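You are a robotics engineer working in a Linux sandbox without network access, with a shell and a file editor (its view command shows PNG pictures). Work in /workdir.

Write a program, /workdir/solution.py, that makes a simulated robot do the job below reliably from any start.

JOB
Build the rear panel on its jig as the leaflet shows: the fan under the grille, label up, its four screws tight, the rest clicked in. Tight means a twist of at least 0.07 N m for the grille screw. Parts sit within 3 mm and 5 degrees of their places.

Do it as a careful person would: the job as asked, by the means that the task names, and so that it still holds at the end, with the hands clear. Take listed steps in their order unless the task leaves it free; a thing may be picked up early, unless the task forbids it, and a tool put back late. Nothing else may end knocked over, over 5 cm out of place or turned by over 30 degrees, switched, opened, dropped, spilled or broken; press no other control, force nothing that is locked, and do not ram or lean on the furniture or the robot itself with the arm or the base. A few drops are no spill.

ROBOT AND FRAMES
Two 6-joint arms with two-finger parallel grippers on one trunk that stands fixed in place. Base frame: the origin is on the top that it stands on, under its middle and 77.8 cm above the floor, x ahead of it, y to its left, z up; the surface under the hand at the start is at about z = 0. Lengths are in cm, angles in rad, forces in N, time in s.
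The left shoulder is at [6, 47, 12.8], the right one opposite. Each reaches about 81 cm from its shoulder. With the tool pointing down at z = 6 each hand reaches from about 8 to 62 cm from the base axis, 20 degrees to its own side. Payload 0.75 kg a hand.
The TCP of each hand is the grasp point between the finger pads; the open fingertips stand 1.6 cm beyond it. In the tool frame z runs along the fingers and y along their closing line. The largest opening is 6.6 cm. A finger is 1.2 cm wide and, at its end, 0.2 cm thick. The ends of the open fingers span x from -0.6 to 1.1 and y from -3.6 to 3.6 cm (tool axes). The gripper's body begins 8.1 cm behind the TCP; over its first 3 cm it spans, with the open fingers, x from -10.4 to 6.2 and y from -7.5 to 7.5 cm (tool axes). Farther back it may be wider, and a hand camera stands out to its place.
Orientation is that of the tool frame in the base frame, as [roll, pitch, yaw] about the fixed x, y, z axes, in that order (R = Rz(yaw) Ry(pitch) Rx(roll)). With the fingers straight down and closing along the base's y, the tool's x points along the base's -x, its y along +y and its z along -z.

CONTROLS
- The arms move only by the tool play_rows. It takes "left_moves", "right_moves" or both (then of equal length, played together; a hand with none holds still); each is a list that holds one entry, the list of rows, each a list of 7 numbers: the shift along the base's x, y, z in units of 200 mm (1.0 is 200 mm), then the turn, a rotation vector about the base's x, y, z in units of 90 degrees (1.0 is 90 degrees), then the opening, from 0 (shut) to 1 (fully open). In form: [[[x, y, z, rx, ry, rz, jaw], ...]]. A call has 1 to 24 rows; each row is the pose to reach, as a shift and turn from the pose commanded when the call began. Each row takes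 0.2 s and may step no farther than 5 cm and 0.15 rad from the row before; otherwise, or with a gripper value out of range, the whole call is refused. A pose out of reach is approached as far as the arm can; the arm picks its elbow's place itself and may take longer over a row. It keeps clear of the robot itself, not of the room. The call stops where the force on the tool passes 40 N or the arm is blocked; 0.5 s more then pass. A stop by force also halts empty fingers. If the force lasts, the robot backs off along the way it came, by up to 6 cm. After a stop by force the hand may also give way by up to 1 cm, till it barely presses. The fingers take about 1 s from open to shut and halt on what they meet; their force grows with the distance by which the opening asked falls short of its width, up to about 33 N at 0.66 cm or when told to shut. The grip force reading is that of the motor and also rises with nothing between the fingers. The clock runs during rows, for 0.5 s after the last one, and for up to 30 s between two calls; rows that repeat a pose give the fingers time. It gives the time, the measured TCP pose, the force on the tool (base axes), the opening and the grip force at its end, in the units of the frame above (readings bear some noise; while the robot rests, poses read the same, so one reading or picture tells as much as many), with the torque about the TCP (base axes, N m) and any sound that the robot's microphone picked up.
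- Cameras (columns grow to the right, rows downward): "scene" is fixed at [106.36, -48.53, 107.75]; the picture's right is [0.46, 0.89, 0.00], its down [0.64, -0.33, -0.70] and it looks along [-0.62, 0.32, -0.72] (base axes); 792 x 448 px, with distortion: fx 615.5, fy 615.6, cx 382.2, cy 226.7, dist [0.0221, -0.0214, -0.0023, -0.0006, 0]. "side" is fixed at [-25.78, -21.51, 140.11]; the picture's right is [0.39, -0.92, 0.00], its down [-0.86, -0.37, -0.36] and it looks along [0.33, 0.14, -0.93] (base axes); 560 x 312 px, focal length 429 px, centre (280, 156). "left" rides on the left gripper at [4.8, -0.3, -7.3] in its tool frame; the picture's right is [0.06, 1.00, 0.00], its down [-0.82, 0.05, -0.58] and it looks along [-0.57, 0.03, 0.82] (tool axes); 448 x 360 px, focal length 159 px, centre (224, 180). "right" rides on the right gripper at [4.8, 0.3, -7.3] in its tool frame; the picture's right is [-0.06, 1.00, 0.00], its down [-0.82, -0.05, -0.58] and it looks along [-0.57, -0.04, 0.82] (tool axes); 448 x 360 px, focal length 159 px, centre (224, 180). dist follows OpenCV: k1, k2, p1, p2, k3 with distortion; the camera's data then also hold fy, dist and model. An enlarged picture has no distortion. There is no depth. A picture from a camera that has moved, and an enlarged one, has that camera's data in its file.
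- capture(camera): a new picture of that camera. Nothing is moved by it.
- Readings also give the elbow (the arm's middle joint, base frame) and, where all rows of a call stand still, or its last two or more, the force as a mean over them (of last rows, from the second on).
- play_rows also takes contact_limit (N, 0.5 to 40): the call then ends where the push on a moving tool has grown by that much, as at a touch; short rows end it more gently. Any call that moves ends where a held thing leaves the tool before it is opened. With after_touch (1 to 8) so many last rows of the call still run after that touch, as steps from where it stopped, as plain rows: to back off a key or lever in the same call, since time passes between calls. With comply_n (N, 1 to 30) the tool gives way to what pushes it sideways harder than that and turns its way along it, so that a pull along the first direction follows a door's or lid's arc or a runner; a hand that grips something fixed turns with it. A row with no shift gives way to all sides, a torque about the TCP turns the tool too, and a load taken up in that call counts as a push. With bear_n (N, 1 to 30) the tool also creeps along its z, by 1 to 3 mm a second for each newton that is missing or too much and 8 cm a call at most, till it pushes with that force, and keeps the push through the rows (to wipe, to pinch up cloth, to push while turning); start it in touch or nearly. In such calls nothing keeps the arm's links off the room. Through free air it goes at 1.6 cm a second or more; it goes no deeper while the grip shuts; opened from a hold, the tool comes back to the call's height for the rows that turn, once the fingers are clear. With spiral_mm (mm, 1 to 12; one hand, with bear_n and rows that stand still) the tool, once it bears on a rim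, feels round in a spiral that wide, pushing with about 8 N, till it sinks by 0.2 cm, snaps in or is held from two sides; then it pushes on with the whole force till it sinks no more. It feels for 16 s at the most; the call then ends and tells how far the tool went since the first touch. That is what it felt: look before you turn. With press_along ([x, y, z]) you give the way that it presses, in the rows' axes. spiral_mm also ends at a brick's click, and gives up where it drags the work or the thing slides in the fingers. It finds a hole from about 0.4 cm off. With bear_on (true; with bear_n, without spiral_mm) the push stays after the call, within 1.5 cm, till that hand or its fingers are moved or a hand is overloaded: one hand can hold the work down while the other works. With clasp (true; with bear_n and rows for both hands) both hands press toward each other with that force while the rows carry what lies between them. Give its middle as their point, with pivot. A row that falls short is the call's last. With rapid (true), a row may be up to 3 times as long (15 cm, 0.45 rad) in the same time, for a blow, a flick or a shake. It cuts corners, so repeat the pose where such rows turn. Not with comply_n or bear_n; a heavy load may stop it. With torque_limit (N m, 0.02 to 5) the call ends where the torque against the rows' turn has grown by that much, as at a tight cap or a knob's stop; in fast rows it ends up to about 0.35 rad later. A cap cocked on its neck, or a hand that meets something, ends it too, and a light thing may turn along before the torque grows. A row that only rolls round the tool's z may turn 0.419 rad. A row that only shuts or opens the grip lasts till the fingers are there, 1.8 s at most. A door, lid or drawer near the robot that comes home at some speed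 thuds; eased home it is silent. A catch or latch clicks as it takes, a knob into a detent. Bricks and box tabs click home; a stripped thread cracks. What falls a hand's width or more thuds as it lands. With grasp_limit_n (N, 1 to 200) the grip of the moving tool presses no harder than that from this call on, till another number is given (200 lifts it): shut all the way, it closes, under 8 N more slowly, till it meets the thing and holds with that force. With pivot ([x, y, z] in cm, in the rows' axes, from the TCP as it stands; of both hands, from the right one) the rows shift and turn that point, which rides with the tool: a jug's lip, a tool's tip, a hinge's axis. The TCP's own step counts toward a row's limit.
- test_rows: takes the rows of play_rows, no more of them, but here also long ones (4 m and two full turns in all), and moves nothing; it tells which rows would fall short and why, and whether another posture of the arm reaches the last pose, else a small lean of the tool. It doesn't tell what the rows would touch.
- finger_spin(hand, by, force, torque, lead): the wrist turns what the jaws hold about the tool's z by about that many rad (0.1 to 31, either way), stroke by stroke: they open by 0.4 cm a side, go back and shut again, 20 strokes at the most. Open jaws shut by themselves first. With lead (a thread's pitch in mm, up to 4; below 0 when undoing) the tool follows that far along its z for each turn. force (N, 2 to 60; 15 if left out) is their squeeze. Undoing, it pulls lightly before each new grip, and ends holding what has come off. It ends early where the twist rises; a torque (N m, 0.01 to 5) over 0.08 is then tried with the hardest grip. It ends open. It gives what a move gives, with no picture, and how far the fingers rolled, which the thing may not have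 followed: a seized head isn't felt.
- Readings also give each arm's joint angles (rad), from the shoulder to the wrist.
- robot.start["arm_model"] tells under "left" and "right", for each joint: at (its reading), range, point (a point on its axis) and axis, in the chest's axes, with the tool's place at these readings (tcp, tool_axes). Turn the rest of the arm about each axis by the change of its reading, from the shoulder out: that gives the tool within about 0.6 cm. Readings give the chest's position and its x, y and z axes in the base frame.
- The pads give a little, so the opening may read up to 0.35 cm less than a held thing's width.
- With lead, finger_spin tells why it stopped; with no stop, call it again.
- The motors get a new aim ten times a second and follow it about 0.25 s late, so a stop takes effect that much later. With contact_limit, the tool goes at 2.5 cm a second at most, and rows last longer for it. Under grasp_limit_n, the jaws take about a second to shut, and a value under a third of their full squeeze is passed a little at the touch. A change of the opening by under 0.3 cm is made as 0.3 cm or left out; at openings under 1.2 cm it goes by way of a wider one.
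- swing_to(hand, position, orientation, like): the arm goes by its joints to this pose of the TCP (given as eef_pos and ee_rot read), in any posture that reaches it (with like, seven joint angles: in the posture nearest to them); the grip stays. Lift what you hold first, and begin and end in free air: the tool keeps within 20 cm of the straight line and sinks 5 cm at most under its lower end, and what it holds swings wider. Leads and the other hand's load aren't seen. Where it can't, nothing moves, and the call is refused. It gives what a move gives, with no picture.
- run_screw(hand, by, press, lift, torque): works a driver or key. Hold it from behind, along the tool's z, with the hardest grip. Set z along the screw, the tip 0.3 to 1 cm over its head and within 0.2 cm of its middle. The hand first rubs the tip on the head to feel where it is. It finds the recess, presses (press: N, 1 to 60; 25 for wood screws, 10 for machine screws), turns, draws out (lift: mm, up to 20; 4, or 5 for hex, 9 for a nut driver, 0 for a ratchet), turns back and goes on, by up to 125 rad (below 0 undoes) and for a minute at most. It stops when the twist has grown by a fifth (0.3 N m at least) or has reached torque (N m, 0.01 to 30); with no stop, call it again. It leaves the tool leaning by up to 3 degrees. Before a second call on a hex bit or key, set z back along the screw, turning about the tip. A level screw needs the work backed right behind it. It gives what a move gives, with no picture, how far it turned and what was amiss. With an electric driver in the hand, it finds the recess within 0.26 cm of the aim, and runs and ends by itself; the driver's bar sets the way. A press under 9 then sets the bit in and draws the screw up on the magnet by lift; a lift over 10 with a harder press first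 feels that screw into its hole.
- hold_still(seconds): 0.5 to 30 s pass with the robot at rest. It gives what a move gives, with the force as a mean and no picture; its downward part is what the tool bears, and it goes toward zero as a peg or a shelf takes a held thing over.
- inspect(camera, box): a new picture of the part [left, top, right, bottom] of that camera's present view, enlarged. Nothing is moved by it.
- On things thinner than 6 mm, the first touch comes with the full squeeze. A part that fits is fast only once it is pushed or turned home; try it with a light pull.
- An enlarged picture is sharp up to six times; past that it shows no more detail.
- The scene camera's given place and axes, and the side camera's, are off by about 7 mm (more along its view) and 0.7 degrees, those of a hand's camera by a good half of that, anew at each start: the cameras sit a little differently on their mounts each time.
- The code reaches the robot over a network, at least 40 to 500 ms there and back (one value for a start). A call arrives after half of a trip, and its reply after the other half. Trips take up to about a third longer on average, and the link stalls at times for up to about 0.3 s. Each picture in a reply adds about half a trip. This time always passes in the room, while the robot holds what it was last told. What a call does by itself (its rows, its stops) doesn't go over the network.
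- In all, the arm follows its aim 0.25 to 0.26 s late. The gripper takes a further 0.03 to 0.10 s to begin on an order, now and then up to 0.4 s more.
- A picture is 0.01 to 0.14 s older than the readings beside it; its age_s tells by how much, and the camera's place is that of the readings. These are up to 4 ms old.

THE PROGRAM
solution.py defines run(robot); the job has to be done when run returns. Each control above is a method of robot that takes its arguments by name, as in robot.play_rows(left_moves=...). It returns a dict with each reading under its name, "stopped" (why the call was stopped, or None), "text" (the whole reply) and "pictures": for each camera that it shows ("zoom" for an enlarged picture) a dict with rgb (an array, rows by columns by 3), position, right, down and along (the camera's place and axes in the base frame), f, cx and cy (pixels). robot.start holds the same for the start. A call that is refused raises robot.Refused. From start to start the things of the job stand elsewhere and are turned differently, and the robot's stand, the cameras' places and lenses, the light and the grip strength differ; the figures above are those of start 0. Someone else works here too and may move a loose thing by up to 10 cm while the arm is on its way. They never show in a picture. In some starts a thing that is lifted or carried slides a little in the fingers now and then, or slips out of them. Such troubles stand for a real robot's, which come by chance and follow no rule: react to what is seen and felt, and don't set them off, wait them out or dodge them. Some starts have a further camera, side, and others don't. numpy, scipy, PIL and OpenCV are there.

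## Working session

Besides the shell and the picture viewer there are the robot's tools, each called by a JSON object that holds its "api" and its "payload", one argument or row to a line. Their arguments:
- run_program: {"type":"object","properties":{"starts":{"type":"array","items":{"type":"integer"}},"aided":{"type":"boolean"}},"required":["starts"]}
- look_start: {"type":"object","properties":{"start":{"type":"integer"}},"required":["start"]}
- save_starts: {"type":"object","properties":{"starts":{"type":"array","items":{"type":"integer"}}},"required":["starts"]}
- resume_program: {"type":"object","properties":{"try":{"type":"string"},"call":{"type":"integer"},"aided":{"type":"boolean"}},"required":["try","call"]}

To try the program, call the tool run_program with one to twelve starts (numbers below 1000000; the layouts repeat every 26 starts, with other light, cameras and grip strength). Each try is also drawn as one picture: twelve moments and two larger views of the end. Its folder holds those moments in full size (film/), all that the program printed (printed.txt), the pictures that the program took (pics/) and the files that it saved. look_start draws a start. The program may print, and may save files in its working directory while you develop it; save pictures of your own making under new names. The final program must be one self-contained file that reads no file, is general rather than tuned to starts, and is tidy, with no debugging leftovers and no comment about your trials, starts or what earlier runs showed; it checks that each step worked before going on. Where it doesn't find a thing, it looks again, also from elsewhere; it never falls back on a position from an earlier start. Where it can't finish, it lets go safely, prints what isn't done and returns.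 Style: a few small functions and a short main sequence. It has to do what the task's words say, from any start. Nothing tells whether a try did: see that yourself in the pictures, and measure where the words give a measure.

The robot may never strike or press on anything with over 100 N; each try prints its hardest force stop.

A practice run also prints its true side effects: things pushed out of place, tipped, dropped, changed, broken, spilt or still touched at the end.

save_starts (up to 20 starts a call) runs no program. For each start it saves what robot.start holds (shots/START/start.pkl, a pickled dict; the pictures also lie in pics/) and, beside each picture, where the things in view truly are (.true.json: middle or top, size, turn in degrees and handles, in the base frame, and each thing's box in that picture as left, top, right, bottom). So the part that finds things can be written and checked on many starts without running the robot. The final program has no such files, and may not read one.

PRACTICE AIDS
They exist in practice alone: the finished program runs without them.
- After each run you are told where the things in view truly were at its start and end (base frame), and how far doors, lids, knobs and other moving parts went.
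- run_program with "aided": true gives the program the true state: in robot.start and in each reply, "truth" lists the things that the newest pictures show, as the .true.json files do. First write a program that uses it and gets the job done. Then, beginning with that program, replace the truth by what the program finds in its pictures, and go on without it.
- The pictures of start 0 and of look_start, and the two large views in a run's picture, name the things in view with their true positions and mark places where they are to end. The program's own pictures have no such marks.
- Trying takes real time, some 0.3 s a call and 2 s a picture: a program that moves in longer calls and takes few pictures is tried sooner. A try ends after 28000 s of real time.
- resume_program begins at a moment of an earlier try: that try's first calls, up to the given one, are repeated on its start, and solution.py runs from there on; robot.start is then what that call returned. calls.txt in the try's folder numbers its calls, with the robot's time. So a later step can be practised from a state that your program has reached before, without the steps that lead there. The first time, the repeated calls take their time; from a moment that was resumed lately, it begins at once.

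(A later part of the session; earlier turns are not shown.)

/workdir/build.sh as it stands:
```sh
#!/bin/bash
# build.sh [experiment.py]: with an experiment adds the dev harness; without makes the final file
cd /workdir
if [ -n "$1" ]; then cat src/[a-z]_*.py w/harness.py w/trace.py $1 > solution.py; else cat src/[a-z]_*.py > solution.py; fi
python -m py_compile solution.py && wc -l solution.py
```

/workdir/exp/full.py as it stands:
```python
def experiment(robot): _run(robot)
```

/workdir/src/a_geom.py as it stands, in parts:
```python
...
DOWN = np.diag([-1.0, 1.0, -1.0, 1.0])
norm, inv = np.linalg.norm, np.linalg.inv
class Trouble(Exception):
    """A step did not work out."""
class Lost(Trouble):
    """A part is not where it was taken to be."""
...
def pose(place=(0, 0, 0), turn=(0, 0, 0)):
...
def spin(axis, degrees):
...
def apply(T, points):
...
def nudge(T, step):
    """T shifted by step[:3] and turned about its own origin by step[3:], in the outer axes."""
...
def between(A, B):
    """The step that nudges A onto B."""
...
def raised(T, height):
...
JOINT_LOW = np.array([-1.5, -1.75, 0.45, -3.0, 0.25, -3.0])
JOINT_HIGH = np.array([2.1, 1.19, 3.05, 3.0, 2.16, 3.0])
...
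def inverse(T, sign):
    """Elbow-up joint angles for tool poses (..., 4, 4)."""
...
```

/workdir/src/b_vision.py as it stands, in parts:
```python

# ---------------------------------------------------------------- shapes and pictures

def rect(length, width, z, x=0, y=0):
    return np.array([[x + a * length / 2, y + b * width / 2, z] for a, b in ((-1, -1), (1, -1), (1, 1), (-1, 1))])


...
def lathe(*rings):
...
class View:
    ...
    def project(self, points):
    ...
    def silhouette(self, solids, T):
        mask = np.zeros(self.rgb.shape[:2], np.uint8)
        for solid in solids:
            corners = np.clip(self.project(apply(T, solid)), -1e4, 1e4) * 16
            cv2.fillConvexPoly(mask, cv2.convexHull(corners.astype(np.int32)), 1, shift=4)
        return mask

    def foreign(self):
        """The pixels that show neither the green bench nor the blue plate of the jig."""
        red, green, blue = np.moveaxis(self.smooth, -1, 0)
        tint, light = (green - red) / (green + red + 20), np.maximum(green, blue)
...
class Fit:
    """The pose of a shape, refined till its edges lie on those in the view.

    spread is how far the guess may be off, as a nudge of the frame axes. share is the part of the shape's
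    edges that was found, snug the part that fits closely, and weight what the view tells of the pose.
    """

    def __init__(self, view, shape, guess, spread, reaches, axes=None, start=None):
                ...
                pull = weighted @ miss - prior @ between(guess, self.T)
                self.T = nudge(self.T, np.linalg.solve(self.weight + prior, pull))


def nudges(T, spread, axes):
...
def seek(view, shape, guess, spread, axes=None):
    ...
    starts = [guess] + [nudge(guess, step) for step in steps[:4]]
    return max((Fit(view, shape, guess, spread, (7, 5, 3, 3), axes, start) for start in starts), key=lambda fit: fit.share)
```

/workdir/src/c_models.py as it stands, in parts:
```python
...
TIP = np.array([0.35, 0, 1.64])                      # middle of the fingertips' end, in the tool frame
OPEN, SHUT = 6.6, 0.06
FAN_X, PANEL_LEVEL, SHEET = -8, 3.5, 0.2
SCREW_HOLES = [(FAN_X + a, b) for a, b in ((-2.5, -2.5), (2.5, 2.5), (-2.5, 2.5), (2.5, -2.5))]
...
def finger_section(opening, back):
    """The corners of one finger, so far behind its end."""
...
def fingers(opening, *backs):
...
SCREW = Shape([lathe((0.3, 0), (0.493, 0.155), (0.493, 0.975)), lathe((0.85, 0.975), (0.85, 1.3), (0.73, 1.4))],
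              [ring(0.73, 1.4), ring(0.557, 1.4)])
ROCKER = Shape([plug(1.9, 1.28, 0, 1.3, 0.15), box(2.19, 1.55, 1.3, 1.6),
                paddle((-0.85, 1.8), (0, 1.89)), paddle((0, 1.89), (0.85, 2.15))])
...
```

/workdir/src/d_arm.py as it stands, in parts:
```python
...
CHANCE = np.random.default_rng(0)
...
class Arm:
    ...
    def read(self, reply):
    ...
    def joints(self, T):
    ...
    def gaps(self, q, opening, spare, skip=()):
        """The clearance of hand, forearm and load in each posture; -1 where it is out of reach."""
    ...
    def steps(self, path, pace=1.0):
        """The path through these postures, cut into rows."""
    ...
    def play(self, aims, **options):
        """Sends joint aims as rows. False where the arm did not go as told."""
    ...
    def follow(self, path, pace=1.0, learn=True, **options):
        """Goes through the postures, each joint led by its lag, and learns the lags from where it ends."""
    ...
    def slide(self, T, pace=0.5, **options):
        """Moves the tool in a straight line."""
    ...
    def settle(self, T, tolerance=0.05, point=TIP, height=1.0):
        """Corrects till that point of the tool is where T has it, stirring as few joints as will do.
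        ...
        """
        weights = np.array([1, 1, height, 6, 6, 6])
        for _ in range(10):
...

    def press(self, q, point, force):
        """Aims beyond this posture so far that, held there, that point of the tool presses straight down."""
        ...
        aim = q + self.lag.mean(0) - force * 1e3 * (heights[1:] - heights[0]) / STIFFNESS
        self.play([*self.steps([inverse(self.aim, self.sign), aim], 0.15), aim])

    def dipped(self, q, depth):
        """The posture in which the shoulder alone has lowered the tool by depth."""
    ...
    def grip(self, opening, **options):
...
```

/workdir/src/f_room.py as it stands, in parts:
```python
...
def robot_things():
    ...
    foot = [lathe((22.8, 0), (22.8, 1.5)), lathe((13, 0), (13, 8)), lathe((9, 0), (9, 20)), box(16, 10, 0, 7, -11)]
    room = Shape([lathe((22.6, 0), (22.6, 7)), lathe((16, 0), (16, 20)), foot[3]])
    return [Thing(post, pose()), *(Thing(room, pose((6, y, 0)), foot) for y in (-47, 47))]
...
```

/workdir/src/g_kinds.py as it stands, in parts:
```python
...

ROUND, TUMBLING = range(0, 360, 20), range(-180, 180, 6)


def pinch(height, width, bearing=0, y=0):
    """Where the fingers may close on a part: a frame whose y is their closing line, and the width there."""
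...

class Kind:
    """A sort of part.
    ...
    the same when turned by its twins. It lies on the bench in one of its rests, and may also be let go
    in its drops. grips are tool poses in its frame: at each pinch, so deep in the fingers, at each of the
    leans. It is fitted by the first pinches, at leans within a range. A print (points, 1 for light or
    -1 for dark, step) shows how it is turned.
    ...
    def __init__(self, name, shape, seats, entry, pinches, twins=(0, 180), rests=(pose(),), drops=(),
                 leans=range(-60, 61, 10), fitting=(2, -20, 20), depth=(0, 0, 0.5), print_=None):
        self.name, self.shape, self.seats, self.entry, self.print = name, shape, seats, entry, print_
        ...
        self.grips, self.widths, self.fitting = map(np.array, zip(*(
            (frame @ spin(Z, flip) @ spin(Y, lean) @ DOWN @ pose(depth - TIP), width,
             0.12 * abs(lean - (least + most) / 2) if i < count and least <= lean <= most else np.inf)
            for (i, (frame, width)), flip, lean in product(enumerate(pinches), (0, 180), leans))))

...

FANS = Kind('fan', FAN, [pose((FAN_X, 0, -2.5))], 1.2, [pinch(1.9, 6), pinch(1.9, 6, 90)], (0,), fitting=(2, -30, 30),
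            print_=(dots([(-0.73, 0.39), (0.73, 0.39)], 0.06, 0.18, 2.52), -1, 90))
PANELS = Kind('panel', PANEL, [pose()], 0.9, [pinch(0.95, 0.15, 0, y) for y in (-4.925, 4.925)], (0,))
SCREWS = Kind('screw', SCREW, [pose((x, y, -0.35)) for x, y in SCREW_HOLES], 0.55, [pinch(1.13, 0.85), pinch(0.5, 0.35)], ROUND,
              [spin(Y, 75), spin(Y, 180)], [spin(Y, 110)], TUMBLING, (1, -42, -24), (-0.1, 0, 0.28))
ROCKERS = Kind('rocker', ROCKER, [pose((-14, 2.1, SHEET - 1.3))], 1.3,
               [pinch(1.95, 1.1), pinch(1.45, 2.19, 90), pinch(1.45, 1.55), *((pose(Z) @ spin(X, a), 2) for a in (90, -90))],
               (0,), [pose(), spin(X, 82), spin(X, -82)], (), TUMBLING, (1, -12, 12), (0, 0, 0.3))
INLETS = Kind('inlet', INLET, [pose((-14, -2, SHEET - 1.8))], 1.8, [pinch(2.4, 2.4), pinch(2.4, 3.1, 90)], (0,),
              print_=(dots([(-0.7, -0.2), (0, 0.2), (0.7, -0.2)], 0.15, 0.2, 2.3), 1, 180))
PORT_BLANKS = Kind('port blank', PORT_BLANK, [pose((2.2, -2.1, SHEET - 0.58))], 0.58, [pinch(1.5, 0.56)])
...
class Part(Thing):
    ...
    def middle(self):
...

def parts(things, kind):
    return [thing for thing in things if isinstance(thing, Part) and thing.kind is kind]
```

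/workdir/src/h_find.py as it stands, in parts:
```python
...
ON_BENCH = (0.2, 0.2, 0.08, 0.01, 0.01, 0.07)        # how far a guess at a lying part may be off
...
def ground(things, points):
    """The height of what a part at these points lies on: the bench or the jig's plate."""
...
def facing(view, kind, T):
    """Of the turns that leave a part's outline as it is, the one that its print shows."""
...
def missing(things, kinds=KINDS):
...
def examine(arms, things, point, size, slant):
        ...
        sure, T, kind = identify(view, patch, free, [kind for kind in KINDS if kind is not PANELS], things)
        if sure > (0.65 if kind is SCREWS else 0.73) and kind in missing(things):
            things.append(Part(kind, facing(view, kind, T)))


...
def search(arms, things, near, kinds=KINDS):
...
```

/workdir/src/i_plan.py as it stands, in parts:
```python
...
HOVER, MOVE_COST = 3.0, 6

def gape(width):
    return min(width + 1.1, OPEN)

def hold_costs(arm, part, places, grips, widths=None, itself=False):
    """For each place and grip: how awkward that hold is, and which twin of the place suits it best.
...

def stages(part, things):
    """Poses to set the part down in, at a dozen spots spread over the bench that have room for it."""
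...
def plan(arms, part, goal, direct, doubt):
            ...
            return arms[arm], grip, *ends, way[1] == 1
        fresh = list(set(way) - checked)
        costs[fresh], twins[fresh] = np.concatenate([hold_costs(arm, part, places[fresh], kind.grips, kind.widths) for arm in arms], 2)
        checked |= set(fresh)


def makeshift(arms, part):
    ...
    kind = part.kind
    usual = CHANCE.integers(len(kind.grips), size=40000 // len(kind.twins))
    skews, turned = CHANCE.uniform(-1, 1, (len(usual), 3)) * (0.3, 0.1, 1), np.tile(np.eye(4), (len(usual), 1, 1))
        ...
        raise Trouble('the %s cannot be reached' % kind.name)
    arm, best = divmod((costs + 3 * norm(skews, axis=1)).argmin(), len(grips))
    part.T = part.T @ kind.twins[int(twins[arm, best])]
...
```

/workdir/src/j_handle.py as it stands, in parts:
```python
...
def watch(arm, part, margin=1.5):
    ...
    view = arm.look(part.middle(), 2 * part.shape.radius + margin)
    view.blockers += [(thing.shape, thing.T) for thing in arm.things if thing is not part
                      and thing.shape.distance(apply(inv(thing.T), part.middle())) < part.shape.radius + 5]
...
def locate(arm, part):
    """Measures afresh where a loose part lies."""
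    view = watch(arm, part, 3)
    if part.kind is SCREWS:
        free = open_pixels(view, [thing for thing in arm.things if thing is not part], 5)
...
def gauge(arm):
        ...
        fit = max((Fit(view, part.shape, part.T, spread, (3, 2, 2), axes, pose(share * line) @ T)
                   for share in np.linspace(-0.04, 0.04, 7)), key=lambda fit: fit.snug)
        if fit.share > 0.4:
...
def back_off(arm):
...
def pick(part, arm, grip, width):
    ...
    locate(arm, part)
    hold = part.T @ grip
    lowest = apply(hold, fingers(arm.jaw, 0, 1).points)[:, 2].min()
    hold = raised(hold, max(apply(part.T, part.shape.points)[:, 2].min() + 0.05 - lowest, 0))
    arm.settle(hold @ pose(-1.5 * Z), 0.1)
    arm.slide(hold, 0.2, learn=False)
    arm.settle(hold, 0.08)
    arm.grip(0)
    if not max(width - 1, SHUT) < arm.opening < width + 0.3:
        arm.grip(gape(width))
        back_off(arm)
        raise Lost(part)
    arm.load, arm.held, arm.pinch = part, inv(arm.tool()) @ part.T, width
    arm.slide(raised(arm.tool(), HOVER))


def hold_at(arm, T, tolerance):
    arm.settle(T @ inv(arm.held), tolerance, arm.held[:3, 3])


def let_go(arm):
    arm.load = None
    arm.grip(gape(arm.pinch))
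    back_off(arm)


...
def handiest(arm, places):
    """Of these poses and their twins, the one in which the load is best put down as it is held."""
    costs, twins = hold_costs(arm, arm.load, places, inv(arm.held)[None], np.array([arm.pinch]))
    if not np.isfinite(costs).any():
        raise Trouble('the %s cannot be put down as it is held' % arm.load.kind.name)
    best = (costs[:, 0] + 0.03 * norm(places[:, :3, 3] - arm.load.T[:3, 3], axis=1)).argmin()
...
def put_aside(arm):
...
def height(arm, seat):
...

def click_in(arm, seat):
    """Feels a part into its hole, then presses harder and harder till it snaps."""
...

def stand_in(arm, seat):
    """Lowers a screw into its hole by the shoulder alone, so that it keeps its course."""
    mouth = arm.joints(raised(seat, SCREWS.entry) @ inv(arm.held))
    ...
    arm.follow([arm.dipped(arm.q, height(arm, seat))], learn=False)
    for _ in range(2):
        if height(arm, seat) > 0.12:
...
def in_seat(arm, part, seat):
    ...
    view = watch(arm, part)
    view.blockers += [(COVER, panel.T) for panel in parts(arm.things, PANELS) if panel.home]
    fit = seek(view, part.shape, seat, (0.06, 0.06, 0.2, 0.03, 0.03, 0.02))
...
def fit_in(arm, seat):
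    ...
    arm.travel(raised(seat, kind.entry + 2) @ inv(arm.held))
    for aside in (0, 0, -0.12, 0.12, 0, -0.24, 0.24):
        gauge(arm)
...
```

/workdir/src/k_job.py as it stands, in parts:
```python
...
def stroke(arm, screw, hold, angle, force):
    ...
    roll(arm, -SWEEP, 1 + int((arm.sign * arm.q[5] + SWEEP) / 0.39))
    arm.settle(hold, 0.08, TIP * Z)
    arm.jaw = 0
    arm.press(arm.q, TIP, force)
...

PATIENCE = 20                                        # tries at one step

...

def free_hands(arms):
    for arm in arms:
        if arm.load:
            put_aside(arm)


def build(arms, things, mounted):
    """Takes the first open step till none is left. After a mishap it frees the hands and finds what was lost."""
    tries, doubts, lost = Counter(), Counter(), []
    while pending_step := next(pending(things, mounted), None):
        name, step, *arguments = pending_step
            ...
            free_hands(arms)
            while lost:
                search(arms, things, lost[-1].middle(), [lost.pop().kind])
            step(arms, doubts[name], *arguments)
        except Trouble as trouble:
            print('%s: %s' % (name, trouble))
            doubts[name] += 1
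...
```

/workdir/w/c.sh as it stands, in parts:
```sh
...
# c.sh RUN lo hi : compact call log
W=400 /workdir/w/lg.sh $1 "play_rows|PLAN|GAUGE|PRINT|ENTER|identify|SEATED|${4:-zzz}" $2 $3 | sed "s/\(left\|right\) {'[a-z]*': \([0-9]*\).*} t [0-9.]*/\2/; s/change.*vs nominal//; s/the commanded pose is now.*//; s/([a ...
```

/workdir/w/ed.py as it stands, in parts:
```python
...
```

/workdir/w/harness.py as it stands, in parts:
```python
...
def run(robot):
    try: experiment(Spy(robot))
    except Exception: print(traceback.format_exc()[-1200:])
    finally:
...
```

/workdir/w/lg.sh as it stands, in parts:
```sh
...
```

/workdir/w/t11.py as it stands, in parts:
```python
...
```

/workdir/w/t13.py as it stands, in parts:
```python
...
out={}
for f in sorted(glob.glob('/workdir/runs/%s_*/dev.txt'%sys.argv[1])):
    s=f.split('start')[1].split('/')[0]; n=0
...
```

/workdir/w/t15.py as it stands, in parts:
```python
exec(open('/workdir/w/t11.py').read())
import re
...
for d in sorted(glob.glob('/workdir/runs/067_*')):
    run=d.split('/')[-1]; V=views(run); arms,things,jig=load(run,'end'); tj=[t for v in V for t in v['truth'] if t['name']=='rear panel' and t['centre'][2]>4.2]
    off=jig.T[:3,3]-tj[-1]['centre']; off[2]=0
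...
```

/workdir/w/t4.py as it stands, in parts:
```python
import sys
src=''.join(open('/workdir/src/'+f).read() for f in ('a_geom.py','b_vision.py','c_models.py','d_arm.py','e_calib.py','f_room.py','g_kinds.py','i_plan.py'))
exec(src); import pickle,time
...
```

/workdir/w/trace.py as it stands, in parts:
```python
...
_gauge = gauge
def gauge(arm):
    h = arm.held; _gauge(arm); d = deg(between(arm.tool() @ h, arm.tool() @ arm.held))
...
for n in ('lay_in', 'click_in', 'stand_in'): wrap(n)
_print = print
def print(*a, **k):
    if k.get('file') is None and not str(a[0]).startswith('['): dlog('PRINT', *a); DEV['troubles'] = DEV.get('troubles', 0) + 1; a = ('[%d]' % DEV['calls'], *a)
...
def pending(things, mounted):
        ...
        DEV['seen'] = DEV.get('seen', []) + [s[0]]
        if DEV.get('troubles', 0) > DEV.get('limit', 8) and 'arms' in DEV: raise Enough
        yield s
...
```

```bash
cd /workdir && cp -r src src_067 && python - <<'EOF'
exec(open('/workdir/w/ed.py').read())
sub('b_vision.py', '''        for solid in solids:
            corners = np.clip(self.project(apply(T, solid)), -1e4, 1e4) * 16
            cv2.fillConvexPoly(mask, cv2.convexHull(corners.astype(np.int32)), 1, shift=4)
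''', '''        for solid in solids:
            corners = apply(inv(self.T) @ T, solid)
            front, back = corners[corners[:, 2] > NEAREST], corners[corners[:, 2] <= NEAREST, None]
            cuts = front + (back - front) * (front[:, 2:] - NEAREST) / (front[:, 2:] - back[..., 2:])
            if len(front):
                pixels = self.project(apply(self.T, np.vstack([front, *cuts])))
                cv2.fillConvexPoly(mask, cv2.convexHull((pixels * 16).astype(np.int32)), 1, shift=4)
''')
sub('b_vision.py', '''def rect(length''', '''NEAREST = 2.0                                        # nothing nearer to a camera is drawn


def rect(length''')
sub('b_vision.py', '''# ---------------------------------------------------------------- shapes and pictures

NEAREST''', '''# ---------------------------------------------------------------- shapes and pictures

NEAREST''')
sub('b_vision.py', '''    edges that was found, snug the part that fits closely, and weight what the view tells of the pose.
''', '''    edges that was found, snug the part that fits closely, and weight what the view tells of the pose.
    strain counts against a pose that is far from the guess.
''')
sub('b_vision.py', '''                self.T = nudge(self.T, np.linalg.solve(self.weight + prior, pull))
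''', '''                self.T = nudge(self.T, np.linalg.solve(self.weight + prior, pull))
        self.strain = 0.006 * between(guess, self.T) @ prior @ between(guess, self.T)
''')
sub('b_vision.py', '''    return max((Fit(view, shape, guess, spread, (7, 5, 3, 3), axes, start) for start in starts), key=lambda fit: fit.share)
''', '''    fits = [Fit(view, shape, guess, spread, (7, 5, 3, 3), axes, start) for start in starts]
    return max(fits + [Fit(view, shape, guess, spread, (3, 3), axes)], key=lambda fit: fit.share - fit.strain)
''')
sub('j_handle.py', "key=lambda fit: fit.snug)", "key=lambda fit: fit.snug - fit.strain / 3)")
EOF
./build.sh exp/full.py; cat > w/t17.py <<'EOF'
exec(open('/workdir/w/t11.py').read())
import re
gauge=_gauge; part_=int(sys.argv[2]); out=[]
class A:
    def tool(s): return s.v['tool']
def watch(arm,part,margin=1.5): return arm.view
for d in sorted(glob.glob('/workdir/runs/%s_*'%sys.argv[1]))[part_::2]:
    run=d.split('/')[-1]; V=views(run); F=pickle.load(open(d+'/fits.pkl','rb')); arm=A(); arm.held=None; arms,things,jig=load(run,'end'); last=None
    tj=[t for v in V for t in v['truth'] if t['name']=='rear panel' and t['centre'][2]>4.2]; off=jig.T[:3,3]-tj[-1]['centre']; off[2]=0
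    for f in F:
        sp=np.array(f['args'][0])
        if np.allclose(sp,ON_BENCH): arm.held=None
        if not np.allclose(sp,IN_HAND) or f['shape'] in('panel','fan'): continue
        v=V[f['view']]; arm.v=v; arm.view=mk(v); arm.view.blockers+=[(SHAPES[n.upper()],T) for n,T in f['blockers'] if n!='x']
        kind=BY_NAME[f['shape'].replace('_',' ')]
        if arm.held is None: arm.held=inv(v['tool'])@f['guess']
        arm.load=Part(kind,v['tool']@arm.held)
        ts=[t for t in v['truth'] if NAMES.get(t['name'])==kind.name and 'yaw' in t]
        try: gauge(arm)
        except Trouble: out.append((run,v['call'],kind.name,99,99,99,99)); continue
        if ts:
            t=min(ts,key=lambda t:norm(t['centre']+off-arm.load.middle())); tilt=lambda T:np.degrees(np.arccos(T[2,2]))-t['tilt']; e=lambda T:norm(apply(T,kind.shape.middle)-off-t['centre'])
            out.append((run,v['call'],kind.name,tilt(f['T']),tilt(arm.load.T),e(f['T']),e(arm.load.T)))
pickle.dump(out,open('/tmp/g%d.pkl'%part_,'wb'))
EOF
cat > w/t18.py <<'EOF'
import pickle,numpy as np
np.set_printoptions(precision=2,suppress=True)
o=pickle.load(open('/tmp/g0.pkl','rb'))+pickle.load(open('/tmp/g1.pkl','rb'))
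for k in sorted({r[2] for r in o}):
    R=abs(np.array([r[3:] for r in o if r[2]==k])); print(k,len(R),'med',np.median(R,0),'p90',np.percentile(R,90,0),'>8deg',(R[:,:2]>8).sum(0),'>.45',(R[:,2:]>.45).sum(0))
print([(r[0][9:],r[1],r[2][:3],round(r[4]),round(r[6],2)) for r in o if abs(r[4])>8 or r[6]>.55][:25].__repr__().replace('np.float64',''))
EOF
(python w/t17.py 067 0 & python w/t17.py 067 1; wait); python w/t18.py
```

```text
1711 solution.py
grommet 98 med [0.72 0.72 0.08 0.08] p90 [3.28 3.22 0.19 0.18] >8deg [0 0] >.45 [0 0]
inlet 40 med [0.3  0.29 0.1  0.1 ] p90 [0.74 0.74 0.22 0.21] >8deg [1 0] >.45 [0 0]
port blank 24 med [0.51 0.5  0.13 0.12] p90 [1.39 0.93 0.32 0.32] >8deg [0 0] >.45 [1 1]
rocker 79 med [2.21 0.63 0.31 0.15] p90 [41.73 25.49  0.59  0.52] >8deg [38 13] >.45 [30 11]
screw 293 med [ 0.52 13.33  0.11  0.19] p90 [  2.66 122.19   0.2    0.78] >8deg [  6 150] >.45 [ 2 63]
slot blank 128 med [0.54 0.51 0.14 0.13] p90 [1.45 1.08 0.29 0.28] >8deg [0 0] >.45 [5 5]
[('0', 306, 'scr', 103, (0.41)), ('0', 309, 'scr', 101, (0.29)), ('0', 311, 'scr', 107, (0.33)), ('0', 317, 'scr', 109, (0.34)), ('0', 345, 'scr', 100, (0.32)), ('0', 368, 'scr', 70, (0.4)), ('0', 386, 'scr', 105, (0.36)), ('0', 389, 'scr', 107, (0.28)), ('0', 396, 'scr', 107, (0.33)), ('0', 404, 'scr', 107, (0.4)), ('0', 424, 'scr', 94, (0.38)), ('0', 427, 'scr', 105, (0.39)), ('0', 433, 'scr', 105, (0.36)), ('0', 448, 'scr', 106, (0.35)), ('0', 450, 'scr', 105, (0.29)), ('0', 452, 'scr', 105, (0.3)), ('0', 467, 'scr', 105, (0.32)), ('0', 479, 'scr', 84, (0.24)), ('0', 493, 'scr', 89, (0.26)), ('0', 496, 'scr', 122, (0.28)), ('0', 500, 'scr', 121, (0.24)), ('0', 514, 'scr', 125, (0.32)), ('0', 516, 'scr', 117, (0.21)), ('0', 518, 'scr', 118, (0.25)), ('0', 527, 'scr', 117, (0.16))]
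```

```bash
cd /workdir && python - <<'EOF'
exec(open('/workdir/w/ed.py').read())
sub('w/t17.py', "        if arm.held is None: arm.held", "        if last is None or v['call']-last[1]>45 or last[0]!=kind.name or any(last[1]<c<=v['call'] for c in plans): arm.held=None\n        last=kind.name,v['call']\n        if arm.held is None: arm.held")
sub('w/t17.py', "    for f in F:\n", "    plans=[int(l[1:].split(']')[0])+1 for l in open(d+'/dev.txt') if 'PLAN' in l]\n    for f in F:\n")
sub('w/t17.py', "v['call']-last[1]>45 or ", "")
sub('w/t17.py', "tilt(f['T']),tilt(arm.load.T),e(f['T']),e(arm.load.T)))", "tilt(f['T']),tilt(arm.load.T),e(f['T']),e(arm.load.T)))")
EOF
(python w/t17.py 067 0 & python w/t17.py 067 1; wait); python w/t18.py
```

```text
grommet 98 med [0.72 0.72 0.08 0.08] p90 [3.28 3.22 0.19 0.18] >8deg [0 0] >.45 [0 0]
inlet 40 med [0.3  0.29 0.1  0.1 ] p90 [0.74 0.74 0.22 0.21] >8deg [1 0] >.45 [0 0]
port blank 24 med [0.51 0.5  0.13 0.12] p90 [1.39 0.93 0.32 0.32] >8deg [0 0] >.45 [1 1]
rocker 79 med [2.21 0.63 0.31 0.15] p90 [41.73 25.49  0.59  0.52] >8deg [38 13] >.45 [30 11]
screw 293 med [0.51 0.39 0.11 0.1 ] p90 [2.6  1.41 0.19 0.18] >8deg [4 4] >.45 [0 1]
slot blank 128 med [0.54 0.51 0.14 0.13] p90 [1.45 1.08 0.29 0.28] >8deg [0 0] >.45 [5 5]
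[('10', 1364, 'slo', -1, (0.63)), ('10', 1421, 'slo', 0, (0.59)), ('4', 371, 'scr', -13, (0.34)), ('4', 374, 'scr', -9, (0.14)), ('4', 1013, 'roc', -26, (0.52)), ('4', 1016, 'roc', -29, (0.5)), ('4', 1034, 'roc', -31, (0.59)), ('4', 1038, 'roc', -30, (0.57)), ('4', 1057, 'roc', -31, (0.62)), ('4', 1059, 'roc', -30, (0.65)), ('4', 1073, 'roc', -27, (0.58)), ('4', 1076, 'roc', -29, (0.52)), ('4', 1087, 'roc', -25, (0.44)), ('4', 1089, 'roc', -24, (0.45)), ('4', 1099, 'roc', -23, (0.41)), ('4', 1103, 'roc', -23, (0.4)), ('4', 1420, 'slo', 1, (0.61)), ('4', 1475, 'slo', 2, (0.71)), ('6', 363, 'scr', -9, (0.29)), ('9', 356, 'scr', -15, (0.21)), ('9', 1440, 'roc', -24, (0.98)), ('9', 1442, 'roc', -5, (0.64))]
```

```bash
cd /workdir && cat > w/t19.py <<'EOF'
exec(open('/workdir/w/t11.py').read())
run='067_start4'; V=views(run); F=[f for f in pickle.load(open('/workdir/runs/%s/fits.pkl'%run,'rb')) if f['shape']=='rocker' and np.allclose(f['args'][0],IN_HAND)]
f0=[f for f in F if V[f['view']]['call']==998][0]; held=inv(V[f0['view']]['tool'])@f0['T']; ims=[]
for f in F:
    v=V[f['view']]
    if v['call'] not in (998,1000,1013): continue
    view=mk(v); g=v['tool']@held; ax=v['tool']@pose(TIP-.5*Z)
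    for T in (g,f['T']):
        fit=Fit(view,ROCKER,g,IN_HAND,(3,3),ax,T); print(v['call'],'%.2f %.2f %.2f'%(fit.share,fit.snug,fit.strain),deg(between(g,fit.T)),[(t['tilt']) for t in v['truth'] if 'rocker' in t['name']]); ims.append(overlay(view,[(ROCKER,fit.T)],crop=260,gamma=.55))
show(tile(ims[2:],4))
EOF
python w/t19.py
```

```text
[0] 998 0.58 0.39 0.00 [ 0.    0.    0.    0.04 -0.03  0.  ] [1]
[0] 998 0.58 0.39 0.00 [ 0.    0.    0.    0.04 -0.03  0.  ] [1]
[0] 1000 0.54 0.39 0.00 [-0.01  0.01 -0.    0.22  0.12 -0.07] [0]
[0] 1000 0.56 0.46 0.07 [  0.03  -0.42   0.17 -15.    -1.03   0.04] [0]
[0] 1013 0.29 0.23 0.00 [-0.02 -0.04 -0.1  -1.53 -0.04  0.33] [28]
[0] 1013 0.38 0.30 0.10 [  0.14  -0.72  -0.2  -21.63  -1.95   0.59] [28]
```

View /workdir/w/m.png

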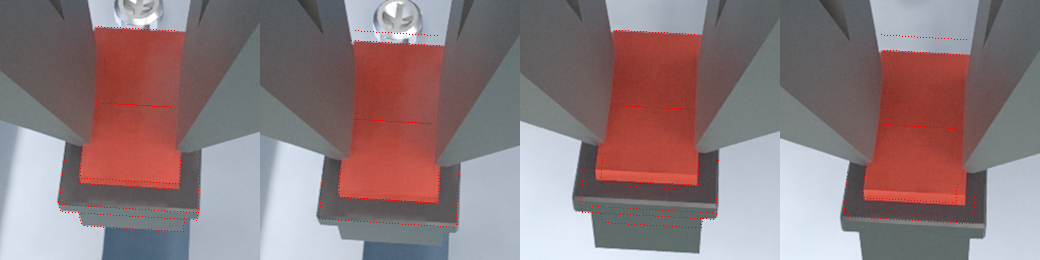

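```bash
cd /workdir && W=125 w/lg.sh 067_start10 "PLAN|GAUGE|ENTER|fit panel|fit slot|first touch" 1325 1400 | sed 's/change.*vs nominal//; s/ w [0-9.]* depth.*//; s/{.*first touch//; s/ at .*//' | head -24;  python w/pick.py 5 0.6 067_start10:1340-1364 | cat
```

```text
[1325] right {'right': 3, 'bear_n': 10, 'spiral_mm': 4, 'press_along': [0, 0, -1]} t 2449.4 [26.93, -13.37, 5.76] F [-10.7, -
[1330] ENTER click_in False [0.39 0.04 0.21 0.42 -0.47 -0.23] [1.9, 3.6, 31.1] False
[1332] fit slot_blank share 0.82 moved [0.08 0.02 0.15 0.35 -4.6 0.08]
[1332] GAUGE slot blank  [-0.24 0.04 -0.13 -1.55 -7.41 -0.05]
[1334] fit slot_blank share 0.86 moved [0. -0. 0.02 -0.32 0.17 0.14]
[1334] GAUGE slot blank  [-0.24 0.03 -0.15 -1.26 -7.27 -0.17]
[1335] fit panel share 0.82 moved [0.09 0.01 -0.01 -0.08 -0.17 -0.08]
[1335] fit panel share 0.99 moved [0.02 0. -0. -0. 0. -0.01]
[1346] right {'right': 3, 'bear_n': 10, 'spiral_mm': 4, 'press_along': [0, 0, -1]} t 2486.8 [26.59, -13.5, 5.36] F [-0.9, -1.
[1347] ENTER click_in True [0.17 0.08 -0.01 2.92 -1.16 -0.14] [1.8, 3.9, 1.0] True
[1350] fit slot_blank share 0.97 moved [-0.02 0.02 -0.04 -0.3 0.55 -0.11]
[1350] STEP fit slot blank 3
[1350] PLAN slot blank left from [44.5 39.2 0.7] to [12. 0. 0.] z 1.00 final False lean 0 0 w 0.47 0.1 s
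[1354] fit slot_blank share 0.95 moved [-0.02 -0.01 -0.13 0.21 -0.11 0.21]
[1364] fit slot_blank share 0.88 moved [-0.05 0.1 0.01 -0.1 -0.46 0.06]
[1364] GAUGE slot blank  [-0. 0.02 0.06 -0.4 0.11 -0.11]
[1371] fit slot_blank share 0.90 moved [0.01 -0.01 -0.05 0.22 0.01 0.24]
[1371] PLAN slot blank right from [12.1 -0.1 0.8] to [25.9 -14.5 3.1] z 1.00 final True lean 0 0 w 0.47 0.1 s
[1376] fit slot_blank share 0.95 moved [-0.02 0.03 -0.03 -0.28 -0.09 -0.25]
[1392] fit slot_blank share 0.87 moved [0.01 -0.02 0.13 0.32 -0.63 0.2]
[1392] GAUGE slot blank  [-0.08 0.02 0.03 0.25 -0.31 -0.01]
[1395] fit slot_blank share 0.84 moved [-0.02 0.03 0.07 1.97 0.89 -0.16]
[1395] GAUGE slot blank  [-0.06 0.05 -0.06 -1.78 0.8 0.12]
[1397] fit slot_blank share 0.79 moved [0.03 -0.02 -0.07 -0.16 -1.12 0.3]
3
```

```bash
cd /workdir && for s in 0 1 2 3 4 5 6 7 8 9 10 11; do grep -h "held thing left\|thud" runs/067_start$s/dev.txt | sed "s/play_rows //; s/{.*} t//; s/F \[.*\] w/w/; s/stopped in//; s/the commanded.*measured one//; s/^/$s /" | cut -c1-150; done; w/c.sh 067_start4 268 284 | cut -c1-100 | tail -8; w/c.sh 067_start4 1116 1128 | cut -c1-100;  w/c.sh 067_start9 490 596 "STEP" | grep -v "^\[[0-9]*\] [0-9]" | cut -c1-100 | tail -12
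```

```text
0 [330] right  724.1 [36.28, -19.23, 5.11] w 0.0 25.1  row 4 (right hand): the held thing left the tool; 
4 [283] left  571.1 [32.33, 0.47, 11.25] w 0.0 25.8  row 6 (left hand): the held thing left the tool; 
10 [265] right  541.0 [34.82, -6.57, 2.15] w 0.0 22.5  row 3 (right hand): the held thing left the tool; 
[277] 5 [35.78,2.16,2.44] F [2.3,-3.3,3.6] w 1.29 0.0 
[278] 3 [35.82,2.36,2.14] F [6.9,-9.3,0.4] w 1.29 0.1 
[279] 3 [35.95,2.19,2.33] F [0.5,-2.1,-0.4] w 1.29 0.0 
[280] 3 [35.97,2.18,2.34] F [0.3,-1.2,-0.7] w 0.12 33.5 
[281] 4 [35.94,2.18,4.66] F [-0.8,1.3,-9.2] w 0.12 32.8 
[282] GAUGE panel  [0.05 -0.04 0.09 0.75 0.36 0.1] w 0.12 depth 9.08
[283] 14 [32.33,0.47,11.25] F [3.9,-4.5,4.0] w 0.0 25.8 stop 6 : the held thing left the tool; 
[284] PRINT fit panel 1: the panel is not where it was
[1117] 6 [27.98,9.81,5.87] F [3.2,-7.9,33.8] w 0.99 33.3 
[1117] ENTER click_in False [0.38 -0.52 1.2 1.44 0.52 0.61] [3.2,-7.9,33.8] False
[1118] 3 [27.96,10.0,6.54] F [2.7,-4.8,-3.0] w 0.99 32.7 
[1118] PRINT fit rocker 1: the rocker does not go in
[1119] 18 [39.32,14.72,4.66] F [0.7,-0.7,3.4] w 0.99 33.3 
[1120] 4 [39.1,14.8,2.6] F [4.0,-1.7,11.1] w 0.99 32.9 
[1121] 3 [39.32,14.68,2.7] F [9.5,-8.1,0.3] w 0.99 33.1 
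[1122] 3 [39.32,14.69,2.64] F [6.6,-4.9,15.8] w 0.99 33.5 
[1123] 3 [39.2,14.76,2.41] F [7.0,-5.6,0.8] w 2.19 0.1 
[1124] 4 [40.31,14.76,4.56] F [-13.8,9.8,-0.4] w 2.19 0.1 
[1125] PRINT clear the jig: the rocker is not where it was
[1126] 7 [40.4,13.55,19.68] F [-1.1,1.5,-5.6] w 2.19 0.0 
[1128] 24 [62.69,42.79,13.93] F [-16.9,-0.1,-3.8] w 2.19 0.0 
[559] GAUGE screw  [0.04 0.14 -0.1 -5.27 1.78 4.04] w 0.78 depth 10.25
[570] GAUGE screw  [0.06 0.11 -0.11 -4.06 3.06 3.1] w 0.78 depth 10.24
[570] ENTER stand_in False [-0.08 0.08 0.39 -1.01 -1.72 -0.59] [-4.3,-9.0,9.3] False
[572] GAUGE screw  [0.06 0.11 -0.11 -3.98 3.02 3.2] w 0.78 depth 10.24
[579] GAUGE screw  [0.06 0.11 -0.12 -3.83 3.18 3.23] w 0.78 depth 10.23
[586] GAUGE screw  [0.07 0.08 -0.1 -2.91 2.99 2.4] w 0.78 depth 10.24
[586] ENTER stand_in True [-0.03 -0.09 -0. 0.27 -0.61 0.33] [-4.9,-8.6,2.6] False
[589] SEATED screw [-0. -0.03 -0.07 -0.69 -1.59 -0.03] ([28.3,13.5,3.8],-30.0,0)
[589] STEP clear the jig
[589] PLAN none screw [21.27 20.36 1.38]
[595] PRINT clear the jig: the screw is not where it was
[595] STEP fit screw 4
```

```bash
cd /workdir && python - <<'EOF'
exec(open('/workdir/w/ed.py').read())
# ---- arm
cut('d_arm.py', "        weights = np.array([1, 1, height, 6, 6, 6])", "    def press(self", '''        weights, free = np.array([1, 1, height, 6, 6, 6]), True
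        for left in range(10, -1, -1):
            now, *stirred = self.tool(self.q + 1e-3 * np.eye(7, 6, -1)) @ pose(point)
            miss = between(now, T @ pose(point)) * weights
            if not (left and free) or norm(miss[:3]) < tolerance and norm(miss[3:]) < 0.08:
                break
            slopes = 1e3 * np.array([between(now, other) * weights for other in stirred]).T
            choices = [slopes * used for used in product((0, 1), repeat=6) if any(used)]
            best = min(choices, key=lambda J: norm(J @ np.linalg.pinv(J) @ miss - miss) ** 2 + norm(0.0012 * J) ** 2)
            free = self.slide(T) if norm(miss) > 0.5 else self.follow([self.q + np.linalg.pinv(best) @ miss])
        if norm(miss) > 0.6:
            raise Trouble('the %s hand does not get to its place' % self.side)

    def alight(self, T, point, tolerance, beyond):
        """Settles just above T, then comes down, and so far beyond, by the shoulder alone, which keeps the course."""
        self.settle(self.tool(self.dipped(self.joints(T), -0.35)), tolerance, point, 0.4)
        self.follow([self.dipped(self.q, apply(self.tool() - T, point)[2] + beyond)], learn=False)

''')
sub('d_arm.py', "        self.play([*self.steps([inverse(self.aim, self.sign), aim], 0.15), aim])", "        return self.play([*self.steps([inverse(self.aim, self.sign), aim], 0.15), aim])")
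sub('f_room.py', "lathe((22.6, 0), (22.6, 7))", "lathe((24, 0), (24, 7.6))")
# ---- kinds
cut('g_kinds.py', "def pinch(", "class Kind:", '''def pinch(height, width, turn=pose(), y=0, depth=0.5):
    """Where the fingers may close on a part: a frame whose y is their closing line, the width, and how deep."""
    return pose((0, y, height)) @ turn, width, depth


''')
sub('g_kinds.py', "at each pinch, so deep in the fingers, at each of the\n    leans. It is fitted", "at each pinch, at each of the leans.\n    It is fitted")
sub('g_kinds.py', "fitting=(2, -20, 20), depth=(0, 0, 0.5), print_=None", "fitting=(2, -20, 20), print_=None")
sub('g_kinds.py', "@ DOWN @ pose(depth - TIP), width,", "@ DOWN @ pose(depth * Z - TIP), width,")
sub('g_kinds.py', "(i, (frame, width)), flip", "(i, (frame, width, depth)), flip")
sub('g_kinds.py', "ROUND, TUMBLING = range(0, 360, 20), range(-180, 180, 6)", "ROUND, TUMBLING, ACROSS = range(0, 360, 20), range(-180, 180, 6), spin(Z, 90)")
sub('g_kinds.py', "pinch(1.9, 6, 90)", "pinch(1.9, 6, ACROSS)")
sub('g_kinds.py', "pinch(0.95, 0.15, 0, y)", "pinch(0.95, 0.15, y=y)")
cut('g_kinds.py', "SCREWS = Kind(", "INLETS = Kind(", '''SCREWS = Kind('screw', SCREW, [pose((x, y, -0.35)) for x, y in SCREW_HOLES], 0.55,
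              [pinch(1.13, 0.85, depth=0.28), pinch(0.3, 0.4, depth=0.45), pinch(0.72, 1.4, spin(Y, -75) @ ACROSS, depth=0.2)],
              ROUND, [spin(Y, 75), spin(Y, 180)], [spin(Y, 110)], TUMBLING, (1, -42, -24))
ROCKERS = Kind('rocker', ROCKER, [pose((-14, 2.1, SHEET - 1.3))], 1.3,
               [pinch(*way, depth=0.3) for way in ((1.95, 1.1), (1.45, 2.19, ACROSS), (1.45, 1.55), (1, 2, spin(X, 90)))],
               (0,), [pose(), spin(X, 82), spin(X, -82)], (), TUMBLING, (1, -12, 12))
''')
sub('g_kinds.py', "pinch(2.4, 3.1, 90)", "pinch(2.4, 3.1, ACROSS)")
sub('g_kinds.py', "def parts(things, kind):", '''def at_home(things, kind):
    return [part for part in parts(things, kind) if part.home]


def parts(things, kind):''')
# ---- find
sub('h_find.py', '''        if sure > (0.65 if kind is SCREWS else 0.73) and kind in missing(things):
            things.append(Part(kind, facing(view, kind, T)))''', '''        if sure > (0.65 if kind is SCREWS else 0.73) and kind in missing(things):
            if not (at_home(things, PANELS) and ground(things, T[:3, 3])):
                things.append(Part(kind, facing(view, kind, T)))''')
# ---- plan
cut('i_plan.py', "def hold_costs(", "def stages(", '''def hold_costs(arm, part, places, grips, widths=None, need=0, itself=False):
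    """For each place and grip: how awkward that hold is, and which twin of the place suits it best.

    Only where the grips' widths are given does the hand need so much room from other things, or the part itself too.
    """
    holds = part.kind.twins[:, None] @ grips
    up = np.einsum('pi,tgij->ptgj', places[:, 2, :3], holds[..., :3, :3])
    live = np.nonzero((up[..., 2] < -0.45) & (abs(up[..., 1]) < 0.3))
    tools = places[live[0]] @ holds[live[1:]]
    q = arm.joints(tools)
    over = bottom(tools, finger_section(0, 0)) - bottom(places, part.shape.points)[live[0]]
    cost = 1.7 * np.arccos(np.minimum(-tools[:, 2, 2], 1)) + 0.1 * abs(q[:, 5]) + 5 * np.maximum(0.1 - over, 0)
    cost += 4 * np.maximum(abs(q[:, 2] - 1.7) - 0.7, 0) + 4 * np.maximum(0.8 - q[:, 4], 0)
    cost[(over < -0.21) | ~((q > JOINT_LOW + (0, 0, 0.05, 0, 0.2, 0)) & (q < JOINT_HIGH - 0.05)).all(1)] = np.inf
    tools[:, 2, 3] += np.maximum(0.4 - over, 0.25)
    for width in [] if widths is None else set(widths):
        for poses in (tools, raised(tools, HOVER), tools @ pose(-HOVER * Z)):
            check = np.flatnonzero(np.isfinite(cost) & (widths[live[2]] == width))
            room = arm.gaps(arm.joints(poses[check]), gape(width), 0.4, [] if itself else [part])
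            cost[check] += np.where(room < need, np.inf, 15 * np.maximum(0.4 - room, 0))
    costs = np.full(up.shape[:3], np.inf)
    costs[live] = cost
    return costs.min(1), costs.argmin(1)


''')
sub('i_plan.py', "def gape(width):", '''def bottom(T, points):
    """The height of the lowest of these points in each pose."""
    return (T[..., 2, :3] @ points.T).min(-1) + T[..., 2, 3]


def gape(width):''')
sub('i_plan.py', '''        fresh = list(set(way) - checked)
        costs[fresh], twins[fresh] = np.concatenate([hold_costs(arm, part, places[fresh], kind.grips, kind.widths) for arm in arms], 2)
        checked |= set(fresh)
''', '''        for place in set(way) - checked:
            costs[place], twins[place] = np.concatenate([hold_costs(
                arm, part, places[[place]], kind.grips, kind.widths, 0.04 if place == 1 else 0.22) for arm in arms], 2)[:, 0]
        checked |= set(way)
''')
cut('i_plan.py', "    usual = CHANCE.integers(", "    if not np.isfinite(costs).any():\n        raise Trouble('the %s cannot be reached'", '''    usual = CHANCE.integers(len(kind.grips), size=100000 // len(kind.twins))
    skews, skewed = CHANCE.uniform(-1, 1, (len(usual), 4)), np.tile(np.eye(4), (len(usual), 1, 1))
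    skewed[:, :3, :3], skewed[:, 0, 3] = Rotation.from_rotvec(skews[:, :3] * (0.15, 0.1, 0.8)).as_matrix(), 0.25 * skews[:, 3]
    grips, widths = kind.grips[usual] @ pose(TIP) @ skewed @ pose(-TIP), kind.widths[usual] + CHANCE.choice((-0.3, 0, 0.5), len(usual))
    costs, twins = np.stack([hold_costs(arm, part, part.T[None], grips, widths, 0, True) for arm in arms], 1)[:, :, 0]
''')
sub('i_plan.py', "(costs + 3 * norm(skews, axis=1)).argmin()", "(costs + norm(skews, axis=1)).argmin()")
# ---- handling
cut('j_handle.py', "    view = watch(arm, part, 3)\n", "def gauge(", '''    fit = seek(watch(arm, part, 3), part.shape, part.T, ON_BENCH)
    if fit.share < (0.35 if part.kind is SCREWS else 0.55):
        raise Lost(part)
    part.T = fit.T


''')
cut('j_handle.py', "    hold = part.T @ grip\n", "def hold_at(", '''    hold = part.T @ grip
    over = bottom(hold, fingers(arm.jaw, 0, 1).points) - bottom(part.T, part.shape.points)
    arm.settle(hold @ pose(-1.5 * Z), 0.1)
    arm.slide(raised(hold, 0.35 - min(over, 0.35)), 0.2, learn=False)
    if over > 0.35:
        arm.settle(hold, 0.08)
    else:
        arm.alight(raised(hold, -over), TIP, 0.08, 0.05)
    arm.grip(0)
    if arm.opening < max(width - 1.2, SHUT):
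        arm.grip(gape(width))
        back_off(arm)
        raise Lost(part)
    arm.load, arm.held, arm.pinch = part, inv(arm.tool()) @ part.T, max(width, arm.opening)
    arm.slide(raised(arm.tool(), HOVER))


''')
sub('j_handle.py', '''    let_go(arm)
    locate(arm, part)
''', '''    let_go(arm)
    if not any(np.isclose(T[2, 2], rest[2, 2]) for rest in part.kind.rests):
        raise Lost(part)                             # it topples, so it is looked for afresh
    locate(arm, part)
''')
sub('j_handle.py', "inv(arm.held)[None], np.array([arm.pinch]))", "inv(arm.held)[None], np.array([arm.pinch]), -0.15)")
cut('j_handle.py', "def click_in(", "def stand_in(", '''def press_home(arm, point, depth):
    """Presses that point of the tool harder and harder toward a place so far below, till something snaps."""
    q = arm.joints(raised(arm.tool(), -depth))
    for force in range(15, 60, 5):
        if 'snap' in arm.said or arm.thrust > 30 or not arm.press(q, point, force):
            break
    return 'snap' in arm.said


def thumb(arm, seat):
    """Lets go of a part that slides in the fingers, and presses on its top with their ends."""
    part, tool = arm.load, seat @ inv(arm.held)
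    T = pose(seat[:3, 3] - apply(tool, TIP)) @ tool
    T = raised(T, seat[2, 3] + part.shape.points[:, 2].max() - bottom(T, finger_section(0, 0)))
    let_go(arm)
    arm.grip(arm.pinch - 0.7)
    arm.alight(T, TIP, 0.08, 0.1)
    if not press_home(arm, TIP, 0):
        raise Trouble('the %s does not click' % part.kind.name)
    return True


def click_in(arm, seat):
    """Feels a part into its hole and presses it home."""
    hold_at(arm, raised(seat, arm.load.kind.entry + 0.25), 0.05)
    arm.play([inverse(arm.aim, arm.sign)] * 3, bear_n=10, spiral_mm=4, press_along=[0, 0, -1])
    if 'snap' in arm.said or height(arm, seat) < 0.65 and press_home(arm, arm.held[:3, 3], height(arm, seat)):
        return True
    return arm.pinch > 2 and height(arm, seat) < 0.25 and thumb(arm, seat)


''')
cut('j_handle.py', '''    """Lowers a screw into its hole by''', "    for _ in range(2):", '''    """Lowers a screw into its hole."""
    arm.alight(raised(seat, SCREWS.entry) @ inv(arm.held), arm.held[:3, 3], 0.04, SCREWS.entry)
''')
sub('j_handle.py', "for panel in parts(arm.things, PANELS) if panel.home]", "for panel in at_home(arm.things, PANELS)]")
sub('j_handle.py', "for aside in (0, 0, -0.12, 0.12, 0, -0.24, 0.24):", "for aside in (0, 0, -0.12, 0.12, 0):")
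# ---- job
sub('k_job.py', "    arm.settle(hold, 0.08, TIP * Z)\n", "    arm.alight(hold, TIP * Z, 0.08, 0)\n")
cut('k_job.py', "def free_hands(", "def build(", '''def free_hands(arms):
    """Lifts a hand that is left close to something, and puts down what it holds."""
    for arm in arms:
        if arm.gaps(arm.q[None], arm.opening, 0)[0] < 0.5:
            arm.slide(raised(arm.tool(), HOVER), learn=False)
        if arm.load:
            put_aside(arm)


''')
sub('k_job.py', '''            while lost:
                search(arms, things, lost[-1].middle(), [lost.pop().kind])
            step(arms, doubts[name], *arguments)
        except Trouble as trouble:''', '''            if lost:
                search(arms, things, lost[-1].middle(), [lost.pop().kind])
            else:
                step(arms, doubts[name], *arguments)
        except (Trouble, arms[0].robot.Refused) as trouble:''')
sub('k_job.py', "PATIENCE = 20 ", "PATIENCE = 30 ")
sub('k_job.py', "        except Trouble as trouble:\n            print('While", "        except (Trouble, arms[0].robot.Refused) as trouble:\n            print('While")
sub('w/harness.py', "    except Exception: print(traceback.format_exc()[-1200:])", "    except Enough: print('enough')\n    except Exception: print(traceback.format_exc()[-700:])")
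sub('w/trace.py', "DEV.get('limit', 8)", "DEV.get('limit', 7)")
sub('w/trace.py', "_print = print\n", '''_thumb = thumb
def thumb(arm, seat): dlog('THUMB'); return _thumb(arm, seat)
_makeshift = makeshift
def makeshift(arms, part):
    arm, g, w = _makeshift(arms, part); T = part.T @ g
    dlog('PLAN makeshift', arm.side, 'w', w, 'lean %.0f' % np.degrees(np.arccos(-T[2, 2])), 'room %.2f' % arm.gaps(arm.joints(raised(T, .3))[None], gape(w), .4, [part])[0]); return arm, g, w
_print = print
''')
EOF
./build.sh exp/full.py; cat w/t4.py | head -40
```

```text
1751 solution.py
import sys
src=''.join(open('/workdir/src/'+f).read() for f in ('a_geom.py','b_vision.py','c_models.py','d_arm.py','e_calib.py','f_room.py','g_kinds.py','i_plan.py'))
exec(src); import pickle,time
np.set_printoptions(precision=2,suppress=True,linewidth=200)
NAMES = {'exhaust fan': 'fan', 'rear panel': 'panel', 'grille screw': 'screw', 'power inlet': 'inlet', 'snap-in rocker': 'rocker', 'grommet': 'grommet', 'port blank': 'port blank', 'slot blank': 'slot blank'}
BY={k.name:k for k in KINDS}
def true_part(t):
    k = BY[NAMES[t['name']]]; R = spin(Z, t['yaw'] + 90 * (k is SLOT_BLANKS)); 
    rest=min(k.rests,key=lambda r:abs(np.degrees(np.arccos(r[2,2]))-t['tilt']))
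    return Part(k, pose((*t['centre'][:2],float(k is SCREWS and t['centre'][2]>1.1))) @ R @ rest)
L=pickle.load(open('/workdir/w/layouts.pkl','rb'))
def world(s):
    J,ts=L[s]; things=robot_things(); arms=[]
    for side in('left','right'):
        a=Arm.__new__(Arm); a.side=side; a.sign=1 if side=='right' else -1; a.things=things; a.errors=np.zeros(14); a.load=None; a.jaw=OPEN; arms.append(a)
    things.append(Thing(JIG,J)); ps=[true_part(t) for t in ts if t['name'] in NAMES]; things+=ps
    d=[t for t in ts if 'screwdriver' in t['name']]
    sy=(d[0]['centre'][1]+(4.35 if 'elec' in d[0]['name'] else -4.35)) if d else -38; sx=d[0]['centre'][0] if d else 29.5
    things+=[Thing(DRIVER_STAND,pose((sx,sy,0))@spin(Z,-90)),Thing(SCREW_REST,pose((sx-14.5,sy+4.25,0))@spin(Z,-90))]
    l=[t for t in ts if 'leafl' in t['name']]; P=parts(things,PANELS)[0].T
    things.append(Thing(LEAFLET,pose((*l[0]['centre'][:2],0))@spin(Z,l[0]['yaw']) if l else pose((P[0,3]+19,P[1,3],0))@spin(Z,-90)))
    return arms,things,J
def tilt(T): return round(np.degrees(np.arccos(np.clip(-T[2,2],-1,1))))
def moves(arms,p,goal,direct=True):
    out=''
    for k in range(5):
        r=plan(arms,p,goal,direct,0)
        if not r:
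            t0=time.time()
            try: arm,G,w=makeshift(arms,p)
            except Trouble: return out+' FAIL@%s'%p.T[:2,3].round()
            sk=min(norm(between(tw@G,g)[3:]) for g in p.kind.grips for tw in p.kind.twins[:1]); T=p.T@G
            return out+'<<MS %s%d roll %.2f skew %.2f w %.2f %.0fs>>'%(arm.side[0],tilt(T),T[2,1],sk,w,time.time()-t0)
        arm,g,a,b,final=r
        G=p.kind.grips[g]; out+='%s%d/%d '%(arm.side[0].upper(),tilt(a@G),tilt(b@G))
        q=min(arm.joints(a@G)[2],arm.joints(b@G)[2])
        if q<.7: out+='(q3 %.2f)'%q
        p.T=b
        if -.6<b[2,2]<-.1: p.T=pose((*b[:2,3],0))@spin(Z,heading(b[:3,2]))@SCREWS.rests[0]
        if final or not direct: return out
```

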